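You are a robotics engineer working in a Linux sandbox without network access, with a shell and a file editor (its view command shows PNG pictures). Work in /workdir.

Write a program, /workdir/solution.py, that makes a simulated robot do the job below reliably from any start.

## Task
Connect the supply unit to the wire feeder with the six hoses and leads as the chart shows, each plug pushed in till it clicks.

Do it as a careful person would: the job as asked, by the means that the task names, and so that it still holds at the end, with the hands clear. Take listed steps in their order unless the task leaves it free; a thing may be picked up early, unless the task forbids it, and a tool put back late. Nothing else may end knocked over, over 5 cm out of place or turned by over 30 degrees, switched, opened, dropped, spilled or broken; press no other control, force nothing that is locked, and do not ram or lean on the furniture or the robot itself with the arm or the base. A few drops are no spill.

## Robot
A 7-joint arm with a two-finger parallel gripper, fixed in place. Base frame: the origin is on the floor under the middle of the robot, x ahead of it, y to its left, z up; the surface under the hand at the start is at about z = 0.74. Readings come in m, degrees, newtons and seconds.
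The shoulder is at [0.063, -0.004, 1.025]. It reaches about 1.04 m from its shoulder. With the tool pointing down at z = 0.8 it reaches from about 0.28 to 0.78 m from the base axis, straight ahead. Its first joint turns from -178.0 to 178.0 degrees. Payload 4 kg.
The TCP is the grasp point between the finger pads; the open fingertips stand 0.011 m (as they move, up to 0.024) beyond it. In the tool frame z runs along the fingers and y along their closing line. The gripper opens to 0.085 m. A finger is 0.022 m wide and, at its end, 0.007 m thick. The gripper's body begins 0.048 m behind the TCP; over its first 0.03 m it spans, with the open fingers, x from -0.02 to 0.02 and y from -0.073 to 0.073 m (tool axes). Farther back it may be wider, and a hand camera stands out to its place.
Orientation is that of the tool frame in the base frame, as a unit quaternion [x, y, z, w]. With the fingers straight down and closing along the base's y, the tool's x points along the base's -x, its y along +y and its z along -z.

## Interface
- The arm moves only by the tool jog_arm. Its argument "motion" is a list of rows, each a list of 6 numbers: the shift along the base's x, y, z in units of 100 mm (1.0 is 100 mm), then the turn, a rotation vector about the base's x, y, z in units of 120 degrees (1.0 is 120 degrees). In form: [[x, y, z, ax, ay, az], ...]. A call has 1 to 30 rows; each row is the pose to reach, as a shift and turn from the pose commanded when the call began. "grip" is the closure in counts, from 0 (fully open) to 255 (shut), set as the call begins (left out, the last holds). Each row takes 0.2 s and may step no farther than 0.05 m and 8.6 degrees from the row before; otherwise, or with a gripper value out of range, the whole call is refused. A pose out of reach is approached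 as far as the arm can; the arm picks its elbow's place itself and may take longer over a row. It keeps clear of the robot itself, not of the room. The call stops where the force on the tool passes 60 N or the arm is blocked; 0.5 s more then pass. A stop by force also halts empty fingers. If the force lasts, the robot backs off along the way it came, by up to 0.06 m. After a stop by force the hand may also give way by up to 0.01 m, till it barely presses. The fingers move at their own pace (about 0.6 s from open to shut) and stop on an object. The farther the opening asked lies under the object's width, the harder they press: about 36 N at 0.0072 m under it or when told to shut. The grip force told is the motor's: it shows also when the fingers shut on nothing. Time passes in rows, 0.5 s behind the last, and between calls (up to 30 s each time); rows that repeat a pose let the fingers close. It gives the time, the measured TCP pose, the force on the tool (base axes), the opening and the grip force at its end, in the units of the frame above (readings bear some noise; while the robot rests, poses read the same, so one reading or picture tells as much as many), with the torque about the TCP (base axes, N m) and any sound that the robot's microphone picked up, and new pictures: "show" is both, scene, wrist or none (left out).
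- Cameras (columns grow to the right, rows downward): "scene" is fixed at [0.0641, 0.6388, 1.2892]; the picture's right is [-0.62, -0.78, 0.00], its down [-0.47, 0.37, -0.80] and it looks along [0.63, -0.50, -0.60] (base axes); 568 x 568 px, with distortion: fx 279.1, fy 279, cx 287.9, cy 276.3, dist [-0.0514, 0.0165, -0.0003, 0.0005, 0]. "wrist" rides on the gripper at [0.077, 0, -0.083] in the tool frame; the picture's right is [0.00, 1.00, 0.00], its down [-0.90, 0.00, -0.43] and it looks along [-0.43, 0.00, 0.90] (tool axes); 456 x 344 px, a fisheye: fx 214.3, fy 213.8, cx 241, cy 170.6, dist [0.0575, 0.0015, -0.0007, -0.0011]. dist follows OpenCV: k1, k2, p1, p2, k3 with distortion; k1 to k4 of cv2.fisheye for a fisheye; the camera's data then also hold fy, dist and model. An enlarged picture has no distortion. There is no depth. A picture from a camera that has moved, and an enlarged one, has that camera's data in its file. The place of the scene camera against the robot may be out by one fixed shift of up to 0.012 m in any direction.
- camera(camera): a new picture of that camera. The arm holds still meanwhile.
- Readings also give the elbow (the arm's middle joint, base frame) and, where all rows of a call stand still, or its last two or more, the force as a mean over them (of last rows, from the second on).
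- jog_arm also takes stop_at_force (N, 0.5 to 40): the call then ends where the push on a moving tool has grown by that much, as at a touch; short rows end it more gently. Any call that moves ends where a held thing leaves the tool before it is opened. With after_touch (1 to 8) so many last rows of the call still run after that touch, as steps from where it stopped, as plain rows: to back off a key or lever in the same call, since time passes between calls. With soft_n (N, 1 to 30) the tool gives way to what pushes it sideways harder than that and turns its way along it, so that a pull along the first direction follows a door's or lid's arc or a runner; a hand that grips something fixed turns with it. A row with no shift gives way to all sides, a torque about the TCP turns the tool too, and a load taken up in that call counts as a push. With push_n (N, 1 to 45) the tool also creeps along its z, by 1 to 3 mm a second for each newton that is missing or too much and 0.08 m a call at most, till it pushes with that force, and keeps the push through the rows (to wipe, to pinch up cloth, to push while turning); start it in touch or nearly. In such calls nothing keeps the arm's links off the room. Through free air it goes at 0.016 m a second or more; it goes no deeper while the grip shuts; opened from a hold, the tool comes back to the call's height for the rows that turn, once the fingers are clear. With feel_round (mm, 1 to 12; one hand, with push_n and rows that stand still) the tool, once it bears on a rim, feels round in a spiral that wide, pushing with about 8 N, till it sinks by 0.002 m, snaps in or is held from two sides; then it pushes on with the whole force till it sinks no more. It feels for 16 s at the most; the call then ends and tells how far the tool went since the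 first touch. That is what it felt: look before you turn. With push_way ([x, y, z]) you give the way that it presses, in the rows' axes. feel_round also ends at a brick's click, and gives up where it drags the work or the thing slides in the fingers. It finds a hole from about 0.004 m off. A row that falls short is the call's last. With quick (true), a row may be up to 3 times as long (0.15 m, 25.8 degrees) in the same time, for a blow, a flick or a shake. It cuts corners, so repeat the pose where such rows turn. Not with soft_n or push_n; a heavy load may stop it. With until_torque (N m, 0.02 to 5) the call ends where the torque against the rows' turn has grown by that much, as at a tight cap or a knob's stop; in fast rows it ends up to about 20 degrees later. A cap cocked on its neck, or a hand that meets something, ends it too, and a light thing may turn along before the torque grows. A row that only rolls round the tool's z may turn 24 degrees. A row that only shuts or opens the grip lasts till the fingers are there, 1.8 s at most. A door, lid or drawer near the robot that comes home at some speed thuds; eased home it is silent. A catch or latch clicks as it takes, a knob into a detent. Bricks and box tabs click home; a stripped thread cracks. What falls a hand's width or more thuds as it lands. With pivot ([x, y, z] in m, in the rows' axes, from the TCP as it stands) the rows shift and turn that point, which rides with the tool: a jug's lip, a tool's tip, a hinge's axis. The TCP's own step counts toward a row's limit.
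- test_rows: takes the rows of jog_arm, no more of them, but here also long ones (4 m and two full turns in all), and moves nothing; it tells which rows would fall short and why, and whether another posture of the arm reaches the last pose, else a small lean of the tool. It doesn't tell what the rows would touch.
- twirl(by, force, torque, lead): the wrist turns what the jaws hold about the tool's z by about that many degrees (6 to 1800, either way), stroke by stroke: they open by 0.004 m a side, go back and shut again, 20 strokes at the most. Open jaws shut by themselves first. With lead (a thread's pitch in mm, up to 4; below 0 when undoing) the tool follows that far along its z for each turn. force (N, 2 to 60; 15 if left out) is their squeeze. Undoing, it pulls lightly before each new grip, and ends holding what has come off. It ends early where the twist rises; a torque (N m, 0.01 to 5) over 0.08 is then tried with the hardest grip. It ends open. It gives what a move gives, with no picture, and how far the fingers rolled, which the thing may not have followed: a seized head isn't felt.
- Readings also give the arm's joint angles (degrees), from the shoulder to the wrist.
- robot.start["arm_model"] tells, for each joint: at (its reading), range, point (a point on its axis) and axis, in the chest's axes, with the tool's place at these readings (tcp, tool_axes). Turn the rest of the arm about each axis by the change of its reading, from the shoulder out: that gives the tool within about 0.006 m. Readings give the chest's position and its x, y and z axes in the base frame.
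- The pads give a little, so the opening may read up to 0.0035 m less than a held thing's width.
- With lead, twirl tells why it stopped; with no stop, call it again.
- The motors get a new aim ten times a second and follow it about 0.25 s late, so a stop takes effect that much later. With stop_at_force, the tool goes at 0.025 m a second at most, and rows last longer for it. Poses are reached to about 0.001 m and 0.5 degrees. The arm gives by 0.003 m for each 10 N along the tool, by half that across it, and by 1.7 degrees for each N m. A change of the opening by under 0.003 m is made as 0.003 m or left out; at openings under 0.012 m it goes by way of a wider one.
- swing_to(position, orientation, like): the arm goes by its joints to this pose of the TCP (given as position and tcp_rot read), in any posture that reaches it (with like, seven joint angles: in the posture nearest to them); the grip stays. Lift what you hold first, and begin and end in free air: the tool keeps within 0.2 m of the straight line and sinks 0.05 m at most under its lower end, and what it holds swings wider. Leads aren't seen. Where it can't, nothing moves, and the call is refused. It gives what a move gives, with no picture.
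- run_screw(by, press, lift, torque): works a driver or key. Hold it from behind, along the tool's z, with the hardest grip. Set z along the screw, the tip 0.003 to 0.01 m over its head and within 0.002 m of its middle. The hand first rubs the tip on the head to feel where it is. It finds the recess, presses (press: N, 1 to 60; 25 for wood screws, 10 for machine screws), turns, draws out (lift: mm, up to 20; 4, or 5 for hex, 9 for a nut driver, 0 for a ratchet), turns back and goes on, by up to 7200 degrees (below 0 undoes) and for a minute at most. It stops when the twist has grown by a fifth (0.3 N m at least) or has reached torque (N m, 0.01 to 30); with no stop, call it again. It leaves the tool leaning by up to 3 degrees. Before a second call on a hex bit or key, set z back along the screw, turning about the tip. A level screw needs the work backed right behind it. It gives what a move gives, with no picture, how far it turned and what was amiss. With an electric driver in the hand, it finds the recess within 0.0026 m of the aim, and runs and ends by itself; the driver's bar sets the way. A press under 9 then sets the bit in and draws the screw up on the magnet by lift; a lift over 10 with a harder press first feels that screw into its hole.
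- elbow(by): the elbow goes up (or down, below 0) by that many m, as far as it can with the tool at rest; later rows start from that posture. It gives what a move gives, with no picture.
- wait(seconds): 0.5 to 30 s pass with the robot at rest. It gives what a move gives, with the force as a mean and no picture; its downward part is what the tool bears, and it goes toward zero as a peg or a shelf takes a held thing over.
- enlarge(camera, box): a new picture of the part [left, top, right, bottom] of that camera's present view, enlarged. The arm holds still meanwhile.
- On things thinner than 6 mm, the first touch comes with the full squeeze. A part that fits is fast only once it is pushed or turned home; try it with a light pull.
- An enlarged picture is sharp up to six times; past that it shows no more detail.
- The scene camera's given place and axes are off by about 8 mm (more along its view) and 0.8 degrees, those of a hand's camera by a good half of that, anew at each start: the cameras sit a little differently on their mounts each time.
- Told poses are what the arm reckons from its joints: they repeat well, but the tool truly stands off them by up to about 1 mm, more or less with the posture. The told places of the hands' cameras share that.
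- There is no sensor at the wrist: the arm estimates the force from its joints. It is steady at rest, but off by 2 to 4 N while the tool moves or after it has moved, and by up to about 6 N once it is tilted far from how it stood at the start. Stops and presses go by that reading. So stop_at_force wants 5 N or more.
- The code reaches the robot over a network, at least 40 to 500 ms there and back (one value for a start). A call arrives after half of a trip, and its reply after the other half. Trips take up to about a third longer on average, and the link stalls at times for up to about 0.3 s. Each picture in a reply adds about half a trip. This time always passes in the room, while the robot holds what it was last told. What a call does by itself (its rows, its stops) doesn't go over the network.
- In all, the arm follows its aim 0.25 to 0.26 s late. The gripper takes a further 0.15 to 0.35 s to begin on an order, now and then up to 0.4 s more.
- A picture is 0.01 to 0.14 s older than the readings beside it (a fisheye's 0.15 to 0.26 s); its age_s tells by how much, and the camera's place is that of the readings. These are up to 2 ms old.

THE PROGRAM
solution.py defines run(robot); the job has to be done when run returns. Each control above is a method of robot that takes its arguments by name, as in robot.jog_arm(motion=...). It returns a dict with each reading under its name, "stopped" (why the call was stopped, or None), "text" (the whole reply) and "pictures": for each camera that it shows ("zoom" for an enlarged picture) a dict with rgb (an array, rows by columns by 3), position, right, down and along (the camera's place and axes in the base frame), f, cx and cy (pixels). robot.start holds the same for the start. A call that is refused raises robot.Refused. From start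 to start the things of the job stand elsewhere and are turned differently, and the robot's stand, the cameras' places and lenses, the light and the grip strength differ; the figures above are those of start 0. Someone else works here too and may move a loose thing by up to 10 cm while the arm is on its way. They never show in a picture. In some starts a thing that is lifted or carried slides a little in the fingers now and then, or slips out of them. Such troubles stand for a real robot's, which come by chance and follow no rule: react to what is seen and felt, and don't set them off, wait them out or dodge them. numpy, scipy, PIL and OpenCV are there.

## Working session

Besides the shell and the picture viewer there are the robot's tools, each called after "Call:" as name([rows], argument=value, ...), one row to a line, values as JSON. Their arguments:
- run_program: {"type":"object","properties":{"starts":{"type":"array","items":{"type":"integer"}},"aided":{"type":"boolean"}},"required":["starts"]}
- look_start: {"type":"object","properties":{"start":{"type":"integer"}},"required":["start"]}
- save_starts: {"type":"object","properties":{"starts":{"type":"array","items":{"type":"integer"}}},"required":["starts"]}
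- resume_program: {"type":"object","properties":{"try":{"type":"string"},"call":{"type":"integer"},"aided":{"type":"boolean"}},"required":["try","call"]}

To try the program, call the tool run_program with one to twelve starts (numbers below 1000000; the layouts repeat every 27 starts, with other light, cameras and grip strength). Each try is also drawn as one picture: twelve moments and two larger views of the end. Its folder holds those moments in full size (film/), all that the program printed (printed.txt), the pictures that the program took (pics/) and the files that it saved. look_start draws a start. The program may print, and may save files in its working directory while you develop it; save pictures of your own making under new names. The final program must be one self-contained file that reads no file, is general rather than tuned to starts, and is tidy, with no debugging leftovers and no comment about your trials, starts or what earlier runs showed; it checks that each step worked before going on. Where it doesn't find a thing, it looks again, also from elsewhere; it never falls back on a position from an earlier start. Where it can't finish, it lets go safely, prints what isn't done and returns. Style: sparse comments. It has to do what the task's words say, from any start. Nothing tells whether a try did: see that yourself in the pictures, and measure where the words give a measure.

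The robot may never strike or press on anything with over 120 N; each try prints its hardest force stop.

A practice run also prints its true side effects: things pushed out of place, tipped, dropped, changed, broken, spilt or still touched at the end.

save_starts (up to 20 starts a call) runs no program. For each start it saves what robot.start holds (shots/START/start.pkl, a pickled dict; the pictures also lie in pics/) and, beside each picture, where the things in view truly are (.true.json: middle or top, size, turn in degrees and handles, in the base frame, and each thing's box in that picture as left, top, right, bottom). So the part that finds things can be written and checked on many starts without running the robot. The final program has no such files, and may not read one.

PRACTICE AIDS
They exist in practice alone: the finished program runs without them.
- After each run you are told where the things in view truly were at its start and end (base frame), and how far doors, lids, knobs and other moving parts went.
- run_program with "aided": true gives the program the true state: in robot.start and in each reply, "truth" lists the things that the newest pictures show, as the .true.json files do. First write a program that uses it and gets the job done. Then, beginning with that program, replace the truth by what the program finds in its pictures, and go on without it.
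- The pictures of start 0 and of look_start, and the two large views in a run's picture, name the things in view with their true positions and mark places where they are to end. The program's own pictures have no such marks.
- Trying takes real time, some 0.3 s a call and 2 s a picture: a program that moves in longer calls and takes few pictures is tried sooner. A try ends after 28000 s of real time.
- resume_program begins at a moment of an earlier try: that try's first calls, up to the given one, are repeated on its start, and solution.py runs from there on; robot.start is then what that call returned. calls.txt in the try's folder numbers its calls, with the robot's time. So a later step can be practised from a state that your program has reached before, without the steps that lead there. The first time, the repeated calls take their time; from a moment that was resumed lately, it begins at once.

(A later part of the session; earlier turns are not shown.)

```bash
cd /workdir && cat src/g_job.py
```

```text
# ---------------------------------------------------------------- the job

LEAD_LENGTH = 0.54
SIDES = ("supply unit", "wire feeder")
MOST_TRIES = 9


@dataclass(eq=False)
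class Socket:
    side: int
    index: int
    colour: str
    panel: Unit
    filled: bool = False
    tries: int = 0
    misses: int = 0

    point = property(lambda self: self.panel.socket(self.index))
    outward = property(lambda self: 1 - 2 * self.side)

    def __str__(self):
        return f"the {self.colour} plug in socket {self.index + 1} of the {SIDES[self.side]}"


class Job:
    """Sockets are filled from the middle outward, so that no lead has to be wound round another."""

    def __init__(self, arm, bench, wiring):
        self.arm, self.bench = arm, bench
        self.sockets = [Socket(side, indices[side], colour, bench.units[side])
                        for colour, indices in wiring.items() for side in (0, 1)]
        self.sockets.sort(key=self.offset)
        self.plan = self.edge = None
        self.loose, self.plugs = [], {}

    scene = property(lambda self: Scene(self.bench, [s.point for s in self.sockets if s.filled]))

    def offset(self, socket):
        return abs(self.bench.place(socket.point)[0])

    def partner(self, socket):
        return next(s for s in self.sockets if s.colour == socket.colour and s is not socket)

    # looking

    def go(self, position, rot, **options):
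        """Takes the empty hand to a pose by way of free air."""
        arm, safe = self.arm, self.bench.table + 0.18
        stops = [(np.r_[arm.aim[:2], safe], arm.aim_rot)] if arm.aim[2] < safe - 0.02 else []
        if position[2] < safe - 0.02:
            stops.append((np.r_[position[:2], safe], rot))
        return arm.travel(stops + [(position, rot)], **options)

    def overview(self):
        arm, bench = self.arm, self.bench
        pictures = []
        for u in sorted((0.26, -0.26), key=lambda u: abs(u - bench.place(arm.position)[0])):
            if pictures:
                arm.move(*viewpoint(bench.point(u, 0.23), 0.46, bench.heading, -6, 6))
            else:
                self.go(*viewpoint(bench.point(u, 0.23), 0.46, bench.heading, -6, 6))
                arm.grip(FULL_OPENING)
            pictures.append(arm.close_up([bench.point(u + a, b) for a in (-0.27, 0.27) for b in (0.0, 0.46)]))
        self.plan = Plan(bench, pictures, (-0.6, 0.6), (-0.06, 0.48))
        self.edge = self.edge or self.plan.front_edge(bench)
        self.loose, self.plugs = [], {}
        for colour in COLOURS:
            sockets = sorted((s for s in self.sockets if s.colour == colour), key=lambda s: s.side)
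            empty = [s for s in sockets if not s.filled]
            seated = [p.on_plane(p.project(s.point - 0.017 * s.panel.ahead), bench.point(0, 0, 0.009))
                      for s in sockets if s.filled for p in pictures]
            plugs = [plug for plug in self.plan.plugs(colour, 0.3)
                     if all(np.linalg.norm(plug.middle - point) > 0.025 for point in seated)
                     and (bench.place(plug.middle)[1] < self.edge or colour != "black")][:len(empty)]
            plugs.sort(key=lambda plug: -bench.place(plug.middle)[0])
            if len(plugs) < len(empty) and plugs and bench.place(plugs[0].middle)[0] < 0:
                empty.reverse()
            for plug in plugs:
                plug.middle[2] = bench.table + plug.radius
            self.loose += plugs
            self.plugs.update(zip(empty, plugs))
        DEV.plan(self)  #dev

    def look_down(self, point, heading):
        bench = self.bench
        heading = bench.heading + np.clip(wrap(heading - bench.heading), -120, 120)
        self.go(*viewpoint(point, 0.21, heading, 0, 6))
        picture = self.arm.close_up([point + 0.06 * level(a) for a in range(0, 360, 45)])
        u, v, _ = bench.place(point)
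        return picture, Plan(bench, [picture], (u - 0.07, u + 0.07), (v - 0.07, v + 0.07), 0.001)

    def look_in_hand(self, held, doubt, also=()):
        arm = self.arm
        plug = held.in_room(arm.position, arm.rot)
        picture = arm.close_up([plug.along(-0.045), plug.along(0.045), *also])
        side = arm.rot.apply([0, 1, 0])
        frame = np.array([plug.axis, side, np.cross(plug.axis, side)])
        found = measure(plug, [picture], doubt, frame)
        if found.score < 0.75:
            wider = measure(plug, [picture], [0.01, 0.0007, 0.005, 0.02, 0.25], frame)
            found = wider if wider.score > found.score + 0.03 else found
        DEV.fit("hand", found, picture, self)  #dev
        found = found.in_tool(arm.position, arm.rot)
        DEV.say("  in hand", found.middle, found.axis, "tip moved", (found.tip - held.tip) * 1000)  #dev
        return found, picture

    # taking hold

    def on_bench(self, plug):
        plug.middle[2] = max(plug.middle[2], self.bench.table + plug.radius - 0.0006)
        return plug

    def hover(self, grasp):
        down = grasp.rot.apply(UP)
        self.arm.travel([(grasp.position - 0.09 * down, grasp.rot), (grasp.position - 0.038 * down, grasp.rot)],
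                        grip=grip_counts(grasp.opening), settle=2)

    def close_on(self, grasp, what):
        arm, down = self.arm, grasp.rot.apply(UP)
        DEV.say("grasp", angles_of(grasp.rot), grasp.cost, grasp.firm, self.bench.place(grasp.position))  #dev
        arm.move(grasp.position - 0.025 * down, grasp.rot, settle=0)
        arm.move(grasp.position, step=0.004, stop_at_force=12)
        DEV.say("down", arm.rot.inv().apply(arm.position - grasp.position), arm.force)  #dev
        if (grasp.position - arm.position) @ down > 0.004:
            raise Trouble(f"the fingers met something beside the {what}")
        arm.grip(0)
        DEV.say("shut", arm.opening, arm.force)  #dev

    def take_plug(self, plug, socket=None):
        """Grasps a plug; returns it in the tool frame, and the grasp."""
        arm = self.arm
        others = [other for other in self.loose if other is not plug]
        top, plan = self.look_down(plug.middle, plug.heading)
        near = [p for p in plan.plugs(plug.colour, 0.2) if np.linalg.norm(p.middle - plug.middle) < 0.025]
        if not near:
            raise Trouble(f"the {plug.colour} plug is no longer where it lay")
        plug = self.on_bench(measure(self.on_bench(near[0]), [top], [0.003, 0.002, 0.005, 0.08, 0.1]))
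        DEV.fit("top", plug, top, self)  #dev
        grasp = self.scene.plug_grasp(plug, plan, others, socket)
        if grasp is None:
            raise Trouble(f"there is no room for the fingers beside the {plug.colour} plug")
        self.hover(grasp)
        close = arm.close_up([plug.middle + 0.035 * level(a) for a in range(0, 360, 45)])
        plug = measure(plug, [top, close], [0.0015, 0.0015, 0.004, 0.04, 0.1])
        DEV.fit("near", plug, close, self)  #dev
        if measure(plug, [close], [0.0005, 0.0005, 0.0005, 0.01, 0.01]).score < 0.35:
            raise Trouble(f"the {plug.colour} plug is no longer where it lay")
        grasp = self.scene.plug_grasp(self.on_bench(plug), plan, others, socket, grasp) or grasp
        self.close_on(grasp, f"{plug.colour} plug")
        if not self.holds(plug):
            raise Trouble(f"the {plug.colour} plug was missed")
        held = plug.in_tool(arm.position, arm.rot)
        held.middle[1], held.axis = 0.0, unit(held.axis * [1, 0, 1])
        return held, grasp

    def take_cable(self, colour, grasp, near):
        _, plan = self.look_down(grasp.point, angles_of(grasp.rot)[0])
        stretches = [s for s in plan.stretches(colour, self.loose) if np.linalg.norm(s[0] - grasp.point) < 0.04]
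        grasp = self.scene.lead_grasp(stretches, near, plan, self.loose, colour)
        if grasp is None:
            raise Trouble(f"there is no room for the fingers beside the {colour} lead")
        self.hover(grasp)
        self.close_on(grasp, f"{colour} lead")
        if not 0.0015 < self.arm.opening < 0.013:
            raise Trouble(f"the {colour} lead was missed")
        return grasp

    def holds(self, plug):
        return abs(self.arm.opening - 2 * plug.radius) < 0.003

    def carry(self, stops, colour):
        if not self.arm.travel(stops, step=0.02, stop_at_force=18) and self.arm.reply["stopped"]:
            raise Trouble(f"the {colour} lead is caught")
        if self.arm.opening < 0.0015:
            raise Trouble(f"the {colour} lead slipped out of the fingers")

    def let_go(self):
        arm = self.arm
        arm.resync()
        if arm.reply["grip_force"] > 5:
            arm.grip(arm.opening + 0.011)
        arm.shift(-0.045 * arm.rot.apply(UP), step=0.015, settle=0)

    # moving a plug to a free place

    def free_place(self, socket, grasp, middle, axis):
        """The shift and turn of the hand that leave a plug where it is easy to take when its turn comes."""
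        bench, plan, partner = self.bench, self.plan, self.partner(socket)
        length = np.linalg.norm((middle - grasp.point)[:2])
        ends = grid(bench.point(0, 0), bench.left, -bench.ahead,
                    np.arange(-0.5, 0.5, 0.015), np.arange(0.07, self.edge - 0.04, 0.015)).reshape(-1, 3)
        turns = np.repeat([0, -30, 30, -60, 60] if length < 0.07 else [0], len(ends))
        ends = np.resize(ends, (len(turns), 3)) * [1, 1, 0] + grasp.point * UP
        spins = Rotation.from_euler("z", turns, degrees=True)
        middles, axes = ends + spins.apply(middle - grasp.point), spins.apply(unit(axis * [1, 1, 0]))
        if length >= 0.07:
            middles = np.tile(middle, (len(ends), 1))
            for share in np.linspace(0, 1, 25):
                slack = (middles - grasp.point - share * (ends - grasp.point)) * [1, 1, 0]
                middles = middles - unit(slack) * np.maximum(np.linalg.norm(slack, axis=1, keepdims=True) - length, 0)
            axes = unit((middles - ends) * [1, 1, 0])
        clutter = cv2.GaussianBlur(plan.clutter(socket.colour), (0, 0), 0.008 / plan.cell)
        cost = 12 * np.max([plan.at(clutter, (middles + s * axes)[:, None])[:, 0] for s in (-0.02, 0, 0.015)], 0)
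        cost += 5 * plan.at(clutter, ends[:, None])[:, 0] + 5 * np.linalg.norm(ends - grasp.point, axis=1)
        for other in self.loose:
            if other.colour != socket.colour:
                cost += 3 * ramp(other.distance(middles), 0.06, 0.025)
        u, v, _ = bench.place(middles).T
        cost += np.maximum(0.1 - v, 0) * 100 + np.maximum(v - self.edge + 0.07, 0) * 100
        cost += 3 * ramp(socket.outward * u - self.offset(socket), 0.025, -0.025) * ramp(v, 0.24, 0.19)
        cost += 4 * ramp(np.linalg.norm((middles - middle)[:, :2], axis=1), 0.04, 0.015)
        cost += 60 * np.maximum(0.03 - reach_margin(middles + 0.018 * UP, DOWN), 0)
        anchor = partner.point - 0.1 * partner.panel.ahead
        if not partner.filled:
            anchor = self.plugs[partner].middle if partner in self.plugs else bench.point(-0.2 * socket.outward, 0.2)
        cost += 1.5 * (1 - (unit((middles - anchor) * [1, 1, 0]) * axes).sum(1))
        spare = LEAD_LENGTH - length + (-0.07 if partner.filled else 0.04) - np.linalg.norm(ends - anchor, axis=1)
        cost += (200 if partner.filled else 10) * np.maximum(-spare, 0)
        scene = self.scene
        for k in np.argsort(cost):
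            position, rot = ends[k] + spins[k].apply(grasp.position - grasp.point), spins[k] * grasp.rot
            if (reach_margin(position, rot) > 0.01 and abs(wrap(angles_of(rot)[0] - bench.heading)) < 150
                    and scene.room(position, rot, 0.035) > 0.015):
                DEV.say("free place", bench.place(middles[k]), turns[k], cost[k], "length", length)  #dev
                return position, rot
        raise Trouble(f"there is no free place for the {socket.colour} plug")

    def lay_down(self, socket, grasp, middle, axis):
        arm = self.arm
        position, rot = self.free_place(socket, grasp, middle, axis)
        position[2] -= max(grasp.point[2] - self.bench.table - 0.011, 0)
        clear = arm.aim - 0.012 * arm.rot.apply(UP)
        height = max(clear[2], grasp.position[2] + 0.03)
        self.carry([(clear, arm.aim_rot), (np.r_[clear[:2], height], arm.aim_rot), (np.r_[position[:2], height], rot)],
                   socket.colour)
        arm.move(position + 0.002 * UP, step=0.004, stop_at_force=8)
        self.let_go()

    def free(self, socket):
        """Moves the plug for this socket to a free place, by its body or else by its cable."""
        bench, scene, plug, partner = self.bench, self.scene, self.plugs.get(socket), self.partner(socket)
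        DEV.say("--- free", socket, plug and bench.place(plug.middle))  #dev
        others = [other for other in self.loose if other is not plug]
        by_body = plug and self.lies_on_bench(plug) and scene.plug_grasp(plug, self.plan, others)
        stretches = [s for s in self.plan.stretches(socket.colour, self.loose)
                     if bench.place(s[0])[1] < self.edge - 0.005]
        if plug:
            middle, axis = plug.middle, plug.axis
        elif stretches:
            start = self.plugs[partner].middle if partner in self.plugs else partner.point
            middle = max((point for point, _ in stretches), key=lambda point: np.linalg.norm(point - start)
                         + (bench.place(point)[1] > self.edge - 0.025))
            axis = unit((middle - start) * [1, 1, 0])
            middle = middle + 0.06 * axis
        else:
            raise Trouble(f"the {socket.colour} lead is not in sight")
        stretches = [s for s in stretches if bench.place(s[0])[1] < self.edge - 0.03]
        by_cable = scene.lead_grasp(stretches, middle, self.plan, self.loose, socket.colour)
        DEV.say("by body", by_body and by_body.cost, "by cable", by_cable and (by_cable.cost, bench.place(by_cable.point)))  #dev
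        if by_body and (by_cable is None or by_body.cost + 3 * (socket.misses % 3) < by_cable.cost + 2.5):
            held, grasp = self.take_plug(plug)
            plug = held.in_room(self.arm.position, self.arm.rot)
            self.lay_down(socket, grasp, plug.middle, plug.axis)
        elif by_cable:
            self.lay_down(socket, self.take_cable(socket.colour, by_cable, middle), middle, axis)
        else:
            raise Trouble(f"the {socket.colour} lead can't be reached")

    def lies_on_bench(self, plug):
        return self.bench.place(plug.middle)[1] < self.edge - 0.012

    # seating a plug

    def before(self, held, socket, hole, gap):
        """The pose that has the pin this far in front of the hole."""
        rot = self.scene.seating(held, socket, room=-0.001)
        if rot is None:
            raise Trouble(f"the {held.colour} plug sits badly in the fingers")
        return hole - gap * socket.panel.ahead - rot.apply(held.tip), rot

    def push(self, held, socket, hole):
        """Pushes in small steps; tells whether the plug clicked."""
        arm, ahead = self.arm, socket.panel.ahead
        clicks, rest = arm.clicks, arm.force
        for step in [0.004, 0.004] + [0.0025] * 12:
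            arm.shift(step * ahead, step=0.0015, settle=0)
            depth = (held.in_room(arm.position, arm.rot).tip - hole) @ ahead
            force = (rest - arm.force) @ ahead
            DEV.say("  push", force, (self.bench.place(held.in_room(arm.position, arm.rot).tip) - self.bench.place(hole)) * 1000)  #dev
            if arm.clicks > clicks:
                return True
            if force > 32 or (force > 11 and depth < 0.003):
                break
        return False

    def connect(self, socket):
        arm, bench = self.arm, self.bench
        DEV.say("=== connect", socket)  #dev
        held, grasp = self.take_plug(self.plugs[socket], socket)
        lay = held.in_room(arm.position, arm.rot)
        if not grasp.firm:
            return self.lay_down(socket, grasp, lay.middle, lay.axis)
        lifted = arm.aim - 0.02 * arm.rot.apply(UP)
        high = self.before(held, socket, socket.point + 0.03 * UP, 0.08)
        self.carry([(lifted, arm.aim_rot), (np.r_[lifted[:2], high[0][2]], arm.aim_rot), high,
                    self.before(held, socket, socket.point + 0.005 * UP, 0.065)], socket.colour)
        try:
            held, _ = self.look_in_hand(held, [0.004, 0.0007, 0.003, 0.02, 0.1])
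            for aside, up in ((0, 0), (0, 0), (0, -0.0015), (0, 0.0015)):
                if not self.holds(held):
                    raise Trouble(f"the {socket.colour} plug slipped out of the fingers")
                arm.move(*self.before(held, socket, socket.point, 0.02), step=0.02, settle=2)
                held, picture = self.look_in_hand(held, [0.0015, 0.0005, 0.001, 0.01, 0.04], [socket.point + 0.02 * UP])
                hole = find_hole(picture, socket.point, socket.panel, held.size[1] + 0.0006)
                DEV.say("hole", None if hole is None else (bench.place(hole) - bench.place(socket.point)) * 1000)  #dev
                hole = (socket.point if hole is None else hole) + up * UP
                arm.move(*self.before(held, socket, hole, 0.004), step=0.005, settle=2)
                if self.push(held, socket, hole):
                    socket.filled = True
                    return self.let_go()
                arm.move(*self.before(held, socket, hole, 0.012), step=0.005)
            raise Trouble(f"{socket} did not click")
        except Trouble:
            if self.holds(held):
                arm.shift(-0.04 * socket.panel.ahead + 0.02 * UP, step=0.02)
                self.lay_down(socket, grasp, lay.middle, lay.axis)
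            raise

    # deciding what comes next

    def in_the_way(self, socket):
        """The socket of a loose plug that this socket's lead would come to lie over, or None."""
        for other, plug in self.plugs.items():
            u, v, _ = self.bench.place(plug.middle)
            if other is not socket and other.tries < 4 and v < 0.16 and -0.03 < socket.outward * u < self.offset(socket) + 0.045:
                return other
        return None

    def next_step(self):
        waiting = [s for s in self.sockets if not s.filled and s.tries < MOST_TRIES]
        choices = []
        for side in (0, 1):
            for socket in [s for s in waiting if s.side == side][:1]:
                plug, other = self.plugs.get(socket), self.in_the_way(socket)
                grasp = plug and self.lies_on_bench(plug) and self.scene.plug_grasp(
                    plug, self.plan, [p for p in self.loose if p is not plug], socket)
                cost = 12 * self.offset(socket) + 2 * socket.misses
                if other:
                    choices.append((cost + 3, self.free, other))
                elif grasp and grasp.firm and socket.misses % 3 < 2:
                    choices.append((cost + grasp.cost, self.connect, socket))
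                else:
                    choices.append((cost + 4, self.free, socket))
        return min(choices, key=lambda choice: choice[0])[1:] if choices else None

    def work(self):
        while True:
            self.overview()
            step = self.next_step()
            if step is None:
                break
            action, socket = step
            socket.tries += 1
            try:
                action(socket)
                socket.misses = 0
            except Trouble as trouble:
                print(f"Trying again: {trouble}.")
                DEV.say("TROUBLE", trouble)  #dev
                socket.misses += 1
                self.let_go()
        for socket in self.sockets:
            if not socket.filled:
                print(f"Not done: {socket}.")


def run(robot):
    arm = Arm(robot)
    bench, wiring = survey(arm)
    Job(arm, bench, wiring).work()
```

```bash
cd /workdir && cat src/a_base.py src/b_units.py
```

```text
"""Connects the supply unit to the wire feeder with the six leads, as the chart behind them shows.

The wrist camera is calibrated on the sockets and reads the chart. Each plug is then found, taken by
its body, measured in the fingers, lined up with its socket and pushed until it is heard to click.
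"""
from dataclasses import dataclass
from itertools import product

import cv2
import numpy as np
from scipy import ndimage
from scipy.optimize import least_squares, linear_sum_assignment
from scipy.spatial.transform import Rotation

UP = np.array([0.0, 0.0, 1.0])
DOWN = Rotation.from_quat([0, 1, 0, 0])
TABLE_ABOUT = 0.74
SHOULDER = np.array([0.063, -0.004, 1.025])
WRIST_BEHIND = 0.3095
CAMERA_ON_TOOL = np.array([0.077, 0.0, -0.083])
FULL_OPENING = 0.0852

PITCH = 0.046
RING_RADIUS = 0.014
SOCKET_HEIGHT = 0.044
UNIT_LENGTH, UNIT_DEPTH, UNIT_HEIGHT = 0.31, 0.12, 0.12


class Trouble(Exception):
    """A step did not work."""


def unit(v):
    return v / np.linalg.norm(v, axis=-1, keepdims=True)


def level(heading):
    return np.array([np.cos(np.radians(heading)), np.sin(np.radians(heading)), 0.0])


def heading_of(v):
    return np.degrees(np.arctan2(v[1], v[0]))


def wrap(angle):
    return (angle + 180.0) % 360.0 - 180.0


def ramp(x, low, high):
    return np.clip((x - low) / (high - low), 0, 1)


def attitude(heading, tilt=0.0, roll=0.0):
    """Fingers down, pointing by tilt toward the heading and by roll to its left; the camera is behind."""
    return Rotation.from_euler("ZXY", [heading, roll, -tilt], degrees=True) * DOWN


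def angles_of(rot):
    return (rot * DOWN.inv()).as_euler("ZXY", degrees=True)[[0, 2, 1]] * [1, -1, 1]


def reach_margin(position, rot):
    span = np.linalg.norm(position - rot.apply([0, 0, WRIST_BEHIND]) - SHOULDER, axis=-1)
    return np.minimum(span - 0.25, 0.728 - span)


class Picture:
    def __init__(self, data, mount=np.zeros(6), hand=None, white=None):
        self.data = data
        self.hand = hand
        self.rgb = np.asarray(data["rgb"], np.float32)
        self.tones = balanced(self.rgb, white)
        self.focal = np.array([data["f"], data.get("fy") or data["f"]])
        self.centre = np.array([data["cx"], data["cy"]])
        self.model = data.get("model")
        u, _, v = np.linalg.svd(np.array([data["right"], data["down"], data["along"]], float))
        self.told_axes = u @ v
        self.remount(mount)

    def remount(self, mount):
        self.position = np.asarray(self.data["position"]) + mount[:3] @ self.told_axes
        self.axes = Rotation.from_rotvec(mount[3:]).as_matrix().T @ self.told_axes

    def fisheye_gain(self, angle):
        return np.polyval(np.r_[np.asarray(self.data["dist"])[::-1], 1.0], angle ** 2)

    def project(self, points):
        c = (np.asarray(points) - self.position) @ self.axes.T
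        xy, depth = c[..., :2], c[..., 2:]
        off = np.linalg.norm(xy, axis=-1, keepdims=True) + 1e-12
        angle = np.arctan2(off, depth)
        if self.model == "fisheye":
            xy = xy / off * angle * self.fisheye_gain(angle)
        else:
            xy = xy / np.maximum(depth, 1e-6)
            if self.model:
                square = (xy ** 2).sum(-1, keepdims=True)
                xy = xy * (1 + self.data["dist"][0] * square + self.data["dist"][1] * square ** 2)
        return np.where(angle < 1.02, xy * self.focal + self.centre, -100.0)

    def rays(self, pixels):
        xy = (np.asarray(pixels, float) - self.centre) / self.focal
        off = np.linalg.norm(xy, axis=-1, keepdims=True) + 1e-12
        angle = np.arctan(off)
        if self.model == "fisheye":
            for _ in range(8):
                angle = off / self.fisheye_gain(angle)
        return np.concatenate([xy / off * np.sin(angle), np.cos(angle)], -1) @ self.axes

    def on_plane(self, pixels, point, normal=UP):
        rays = self.rays(pixels)
        return self.position + rays * ((point - self.position) @ normal / (rays @ normal))[..., None]

    def sees(self, points, margin=0.004):
        pixels = self.project(points)
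        inside = ((pixels >= 0) & (pixels <= np.array(self.rgb.shape[1::-1]) - 1)).all(-1)
        return inside if self.hand is None else inside & ~self.behind_hand(points, margin)

    def behind_hand(self, points, margin):
        position, rot, opening = self.hand
        camera = (self.position - position) @ rot.as_matrix()
        rays = (points - self.position) @ rot.as_matrix()
        hidden = np.zeros(rays.shape[:-1], bool)
        for x in (0.011, 0.0, -0.011):
            share = (x - camera[0]) / np.minimum(rays[..., 0], -1e-6)
            y, z = abs(camera[1] + share * rays[..., 1]), camera[2] + share * rays[..., 2]
            links = np.interp(z, [-0.04, -0.015], [0.6 * max(opening / 2 - 0.015, 0), 0])
            finger = (y > opening / 2 - margin - links) & (z < finger_reach(opening) + margin)
            hidden |= (share < 1) & (finger | (z < -0.04))
        return hidden

    def sample(self, points, image=None):
        """Colours at a two-dimensional array of points; zero outside the picture."""
        return lookup(self.rgb if image is None else image, self.project(points))


def lookup(image, pixels):
    pixels = pixels.astype(np.float32)
    return cv2.remap(image, pixels[..., 0], pixels[..., 1], cv2.INTER_LINEAR)


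def grid(origin, down, right, rows, columns):
    return origin + np.asarray(rows)[:, None, None] * down + np.asarray(columns)[None, :, None] * right


def blobs(mask, least=1):
    """The connected parts of a mask as arrays of (column, row), largest first."""
    labels, _ = ndimage.label(mask, np.ones((3, 3)))
    found = [np.argwhere(labels[box] == k + 1)[:, ::-1] + [box[1].start, box[0].start]
             for k, box in enumerate(ndimage.find_objects(labels))]
    return sorted((b for b in found if len(b) >= least), key=len, reverse=True)


def white_of(rgb):
    """The colour of the bright, plain surfaces that fill most of a picture."""
    pixels = rgb.reshape(-1, 3)[::7]
    light = pixels.sum(1)
    low, high = np.percentile(light, [65, 92])
    return np.median(pixels[(light >= low) & (light <= high)], axis=0)


def balanced(rgb, white=None):
    return np.float32((rgb + 3) / ((white_of(rgb) if white is None else white) + 3))


def finger_reach(opening):
    """How far the fingertips stand beyond the TCP."""
    return np.interp(opening, [0, 0.02, 0.04, 0.06, 0.085], [0.024, 0.0235, 0.022, 0.0185, 0.011])


class Arm:
    def __init__(self, robot):
        self.robot = robot
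        self.mount = np.zeros(6)
        self.forward = 0.0
        self.clicks = 0
        self.reply = robot.start
        self.resync()

    position = property(lambda self: np.array(self.reply["position"], float))
    rot = property(lambda self: Rotation.from_quat(self.reply["tcp_rot"]))
    force = property(lambda self: np.array(self.reply["contact_force"], float))
    opening = property(lambda self: self.reply["grip_width"])
    hand = property(lambda self: (self.position, self.rot, self.opening))

    def resync(self):
        self.aim, self.aim_rot = self.position, self.rot

    def jog(self, poses, **options):
        rows = [np.r_[(p - self.aim) * 10, (r * self.aim_rot.inv()).as_rotvec(degrees=True) / 120].tolist()
                for p, r in poses]
        self.reply = self.robot.jog_arm(motion=rows, **options)
        self.aim, self.aim_rot = poses[-1]
        heard = [line for line in self.reply["text"].splitlines() if line.startswith("heard")]
        self.clicks += any("snap" in line or "click" in line for line in heard)
        if self.reply["stopped"] or "out of reach" in self.reply["text"]:
            self.resync()
            return False
        return True

    def angles(self, rot):
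        """Headings are counted so that the hand never turns through the way back to the robot."""
        angles = angles_of(rot)
        angles[0] = self.forward + wrap(angles[0] - self.forward)
        return angles

    def travel(self, stops, step=0.045, settle=1, **options):
        """Goes through a list of (position, rotation); tells whether it got there."""
        poses, here, turned = [], self.aim, self.angles(self.aim_rot)
        for position, rot in stops:
            angles = self.angles(rot)
            count = int(max(np.linalg.norm(position - here) / step, np.linalg.norm(angles - turned) / 7.0)) + 1
            poses += [(here + (position - here) * t, attitude(*(turned + (angles - turned) * t)))
                      for t in np.arange(1, count + 1) / count]
            here, turned = position, angles
        for first in range(0, len(poses), 22):
            part = poses[first:first + 22]
            if not self.jog(part + part[-1:] * (settle if first + 22 >= len(poses) else 0), **options):
                return False
        return True

    def move(self, position, rot=None, **options):
        return self.travel([(np.asarray(position, float), self.aim_rot if rot is None else rot)], **options)

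    def shift(self, by, **options):
        return self.move(self.aim + by, **options)

    def grip(self, opening):
        self.jog([(self.aim, self.aim_rot)], grip=grip_counts(opening))

    def turn_wrist_over(self, position, rot):
        """With the sixth joint bent backward the last joint is in mid range when the camera faces ahead."""
        for bend in (150.0, -150.0):
            like = [heading_of(position - SHOULDER) + bend / 6, 20.0, bend / 5, 85.0, bend, -75.0, 0.0]
            try:
                self.reply = self.robot.swing_to(position=position.tolist(), orientation=rot.as_quat().tolist(),
                                                 like=[float(a) for a in like])
            except self.robot.Refused:
                continue
            self.resync()
            if self.reply["joint angles"][5] < 0:
                return True
        return False

    def picture(self, camera="wrist"):
        data = self.robot.camera(camera=camera)["pictures"][camera]
        return Picture(data, self.mount, self.hand) if camera == "wrist" else Picture(data)

    def wrist_view(self):
        """Where the wrist camera is now, without taking a picture."""
        start = self.robot.start
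        data = dict(start["pictures"]["wrist"])
        turn = self.rot * Rotation.from_quat(start["tcp_rot"]).inv()
        data.update({name: turn.apply(data[name]) for name in ("right", "down", "along")})
        data["position"] = self.position + turn.apply(np.subtract(data["position"], start["position"]))
        return Picture(data, self.mount)

    def close_up(self, points):
        """An enlarged wrist picture round these points."""
        view = self.wrist_view()
        size = np.array(view.rgb.shape[1::-1])
        pixels = view.project(np.reshape(points, (-1, 3)))
        half = np.clip(np.ptp(pixels, axis=0).max() / 2, 40, size.min() / 2)
        middle = np.clip((pixels.min(0) + pixels.max(0)) / 2, half, size - half)
        box = [int(round(x)) for x in np.r_[middle - half, middle + half]]
        return Picture(self.robot.enlarge(camera="wrist", box=box)["pictures"]["zoom"], self.mount, self.hand)


def grip_counts(opening):
    return int(np.clip(round(255 * (1 - opening / FULL_OPENING)), 0, 255))


def camera_at(place, rot):
    """The tool pose that puts the wrist camera at this place."""
    return place - rot.apply(CAMERA_ON_TOOL), rot



def viewpoint(target, distance, heading, tilt=0.0, ahead=0.0):
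    """A pose in reach from which the camera sees the target this many degrees ahead of the fingers' direction."""
    sight = np.array([-np.sin(np.radians(ahead)), 0, np.cos(np.radians(ahead))])
    leans = sorted(((a, b) for a in range(-28, 29, 4) for b in range(-36, 37, 4)), key=lambda lean: np.hypot(*lean))
    rots = [attitude(heading, tilt + more, roll) for more, roll in leans]
    poses = [camera_at(target - distance * rot.apply(sight), rot) for rot in rots]
    return max(poses, key=lambda pose: min(reach_margin(*pose), 0.02))

# ---------------------------------------------------------------- the two units and their sockets

@dataclass
class Unit:
    middle: np.ndarray  # of the row of sockets
    heading: float  # into the panel

    ahead = property(lambda self: level(self.heading))
    left = property(lambda self: level(self.heading + 90))

    def socket(self, index):
        return self.middle + (2.5 - index) * PITCH * self.left


def painted_boxes(picture):
    """Rough middles of the red and the teal box, or None."""
    steps = np.arange(-115, 116) * 0.01
    points = grid(UP * (TABLE_ABOUT + 0.09), level(0), level(90), steps, steps)
    colours = picture.sample(points, balanced(cv2.GaussianBlur(picture.rgb, (0, 0), 1.5)))
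    r, g, b = np.log(colours + 1e-3).transpose(2, 0, 1)
    masks = (r - g > 0.25) & (b - g > -0.05) & (r - b > 0.15), (g - r > 0.15) & (abs(g - b) < 0.5 * (g - r))
    reds, teals = ([(points[p[:, 1], p[:, 0]].mean(0), len(p))
                    for p in blobs(ndimage.binary_opening(mask, np.ones((5, 5))), 150)] for mask in masks)
    pairs = [(min(n, m), red, teal) for red, n in reds for teal, m in teals
             if 0.28 < np.linalg.norm(red - teal) < 0.5]
    return max(pairs, key=lambda pair: pair[0])[1:] if pairs else None


def find_socket_row(picture, guess):
    """The row of six light rings nearest to a guessed unit, or None."""
    grey = picture.tones.mean(2)
    spots = []
    for threshold in (0.36, 0.44, 0.52):
        for pixels in blobs(grey > threshold, 30):
            if len(pixels) > 1500:
                continue
            hull = cv2.convexHull(pixels.astype(np.int32))[:, 0]
            spot = picture.on_plane(cv2.minAreaRect(hull)[0], guess.middle)
            outline = picture.on_plane(hull, spot, guess.ahead) - spot
            radius = np.linalg.norm(outline, axis=1)
            if (abs(radius.mean() / RING_RADIUS - 0.97) < 0.25 and radius.std() < 0.13 * radius.mean()
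                    and np.linalg.norm(spot - guess.middle) < 0.3
                    and all(np.linalg.norm(spot - other) > 0.012 for other in spots)):
                spots.append(spot)
    spots, rows = np.array(spots), []
    for first in spots:
        for last in spots:
            if abs((first - last) @ guess.left / (5 * PITCH) - 1) < 0.15:
                expected = np.linspace(first, last, 6)
                miss = np.linalg.norm(expected[:, None] - spots, axis=2).min(1)
                if np.sort(miss)[4] < 0.005:
                    rows.append(Unit((first + last) / 2, heading_of(first - last) - 90))
    rows = [row for row in rows if np.linalg.norm(row.middle - guess.middle) < 0.14
            and sum(find_ring(picture, row.socket(k), row, 0.006) is not None for k in range(6)) >= 3]
    return min(rows, key=lambda row: np.linalg.norm(row.middle - guess.middle), default=None)


def find_circle(picture, point, panel, radius, band, light_inside):
    """The middle of a circular edge on a panel, or None; part of it may be hidden."""
    grey = picture.rgb.mean(2)
    turn = np.arange(48) * np.pi / 24
    spokes = np.outer(np.cos(turn), panel.left) + np.outer(np.sin(turn), UP)
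    radii = np.linspace(radius - band, radius + band, 37)
    for _ in range(3):
        clear = picture.sees(point + spokes * (radius + band / 2), margin=0.0005)
        if clear.sum() < 30:
            return None
        profile = picture.sample(point + spokes[clear, None] * radii[:, None], grey)
        terms = np.c_[np.cos(turn), np.sin(turn), np.ones(48)][clear]
        inside, outside = np.median(profile[:, :4]), np.median(profile[:, -4:])
        if (inside < 1.3 * outside) if light_inside else (outside < 1.2 * inside):
            return None
        edge = radii[0] + (ramp(profile, outside, inside).sum(1) - 0.5) * (radii[1] - radii[0])
        weight = np.ones(len(edge))
        for _ in range(5):
            fit = np.linalg.lstsq(terms * weight[:, None], edge * weight, rcond=None)[0]
            miss = edge - terms @ fit
            weight = 1 / np.hypot(1, miss / 0.0002)
        point = point + fit[0] * panel.left + fit[1] * UP
    return point if np.percentile(abs(miss), 80) < 0.0005 and abs(fit[2] - radius) < 0.0014 else None


def match_on_panel(picture, point, panel, inner, outer, extent, search):
    """Where a light band between two radii fits best near a point on a panel, and how well."""
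    cell = 0.0005
    half, extra = int(extent / cell), int(search / cell)
    steps = np.arange(-half - extra, half + extra + 1) * cell
    points = grid(point, UP, panel.left, steps, steps)
    radius = np.hypot(*np.mgrid[-half:half + 1, -half:half + 1]) * cell
    pattern = np.float32((radius > inner) & (radius < outer))
    _, score, _, (column, row) = cv2.minMaxLoc(
        cv2.matchTemplate(picture.sample(points, picture.rgb.mean(2)), pattern, cv2.TM_CCOEFF_NORMED))
    return points[row + half, column + half], score


def find_ring(picture, point, panel, search=0.015):
    point, score = match_on_panel(picture, point, panel, 0.004, RING_RADIUS, 0.018, search)
    return find_circle(picture, point, panel, RING_RADIUS, 0.0036, True) if score > 0.6 else None


def find_hole(picture, point, panel, radius):
    point, score = match_on_panel(picture, point, panel, radius, 1, radius + 0.002, 0.004)
    return find_circle(picture, point, panel, radius, 0.0018, False) if score > 0.5 else None


def calibrate(pictures, units, mount):
    """Fits the camera's mount and both units to the rings in all pictures."""
    seen = []
    for picture in pictures:
        picture.remount(mount)
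        for which, panel in enumerate(units):
            for index in range(6):
                point = panel.socket(index)
                if unit(point - picture.position) @ panel.ahead > 0.35:
                    ring = find_ring(picture, point, panel)
                    if ring is not None:
                        seen.append((picture, which, index, picture.project(ring)))

    def unpack(x):
        return [Unit(np.r_[x[k:k + 2], x[12]], np.degrees(x[k + 2])) for k in (6, 9)]

    def misses(x):
        panels = unpack(x)
        for picture in pictures:
            picture.remount(x[:6])
        pixels = [picture.project(panels[which].socket(index)) - pixel for picture, which, index, pixel in seen]
        return np.concatenate(pixels + [0.2 * x[:6] / ([0.007] * 3 + [0.008] * 3),
                                        [0.2 * (x[12] - TABLE_ABOUT - SOCKET_HEIGHT) / 0.002],
                                        (x[6:12] - start[6:12]) * 0.1])

    start = np.concatenate([mount] + [np.r_[u.middle[:2], np.radians(u.heading)] for u in units]
                           + [units[0].middle[2:]])
    fit = least_squares(misses, start, x_scale=0.001, loss="soft_l1", f_scale=0.5)
    error = np.sqrt(np.mean(misses(fit.x) ** 2))
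    counts = [sum(which == k for _, which, _, _ in seen) for k in (0, 1)]
    return unpack(fit.x), fit.x[:6], error, min(counts)



class Bench:
    """The two units as they stand, with places given to the left of their middle and out from their panels."""

    def __init__(self, units):
        self.units = units
        self.heading = heading_of(units[0].middle - units[1].middle) - 90
        self.ahead, self.left = level(self.heading), level(self.heading + 90)
        self.origin = (units[0].middle + units[1].middle) / 2 - SOCKET_HEIGHT * UP
        self.table = self.origin[2]

    def point(self, left, out, height=0.0):
        return self.origin + left * self.left - out * self.ahead + height * UP

    def place(self, point):
        return (point - self.origin) @ np.array([self.left, -self.ahead, UP]).T

    def view(self, left, out, height, turn=0.0, tilt=0.0):
        return camera_at(self.point(left, out, height), attitude(self.heading + turn, tilt))

    def hides(self, points, eye):
        """Whether a unit is in the way between the eye and each point."""
        points, eye = self.place(points), self.place(eye)
        rays = eye - points + 1e-9
        hidden = np.zeros(points.shape[:-1], bool)
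        for panel in self.units:
            left = self.place(panel.middle)[0]
            corners = np.array([[left - UNIT_LENGTH / 2, -UNIT_DEPTH, -1], [left + UNIT_LENGTH / 2, 0.0, UNIT_HEIGHT]])
            shares = np.sort([(corner - points) / rays for corner in corners], axis=0)
            hidden |= np.maximum(shares[0].max(-1), 0) < np.minimum(shares[1].min(-1), 1)
        return hidden
```

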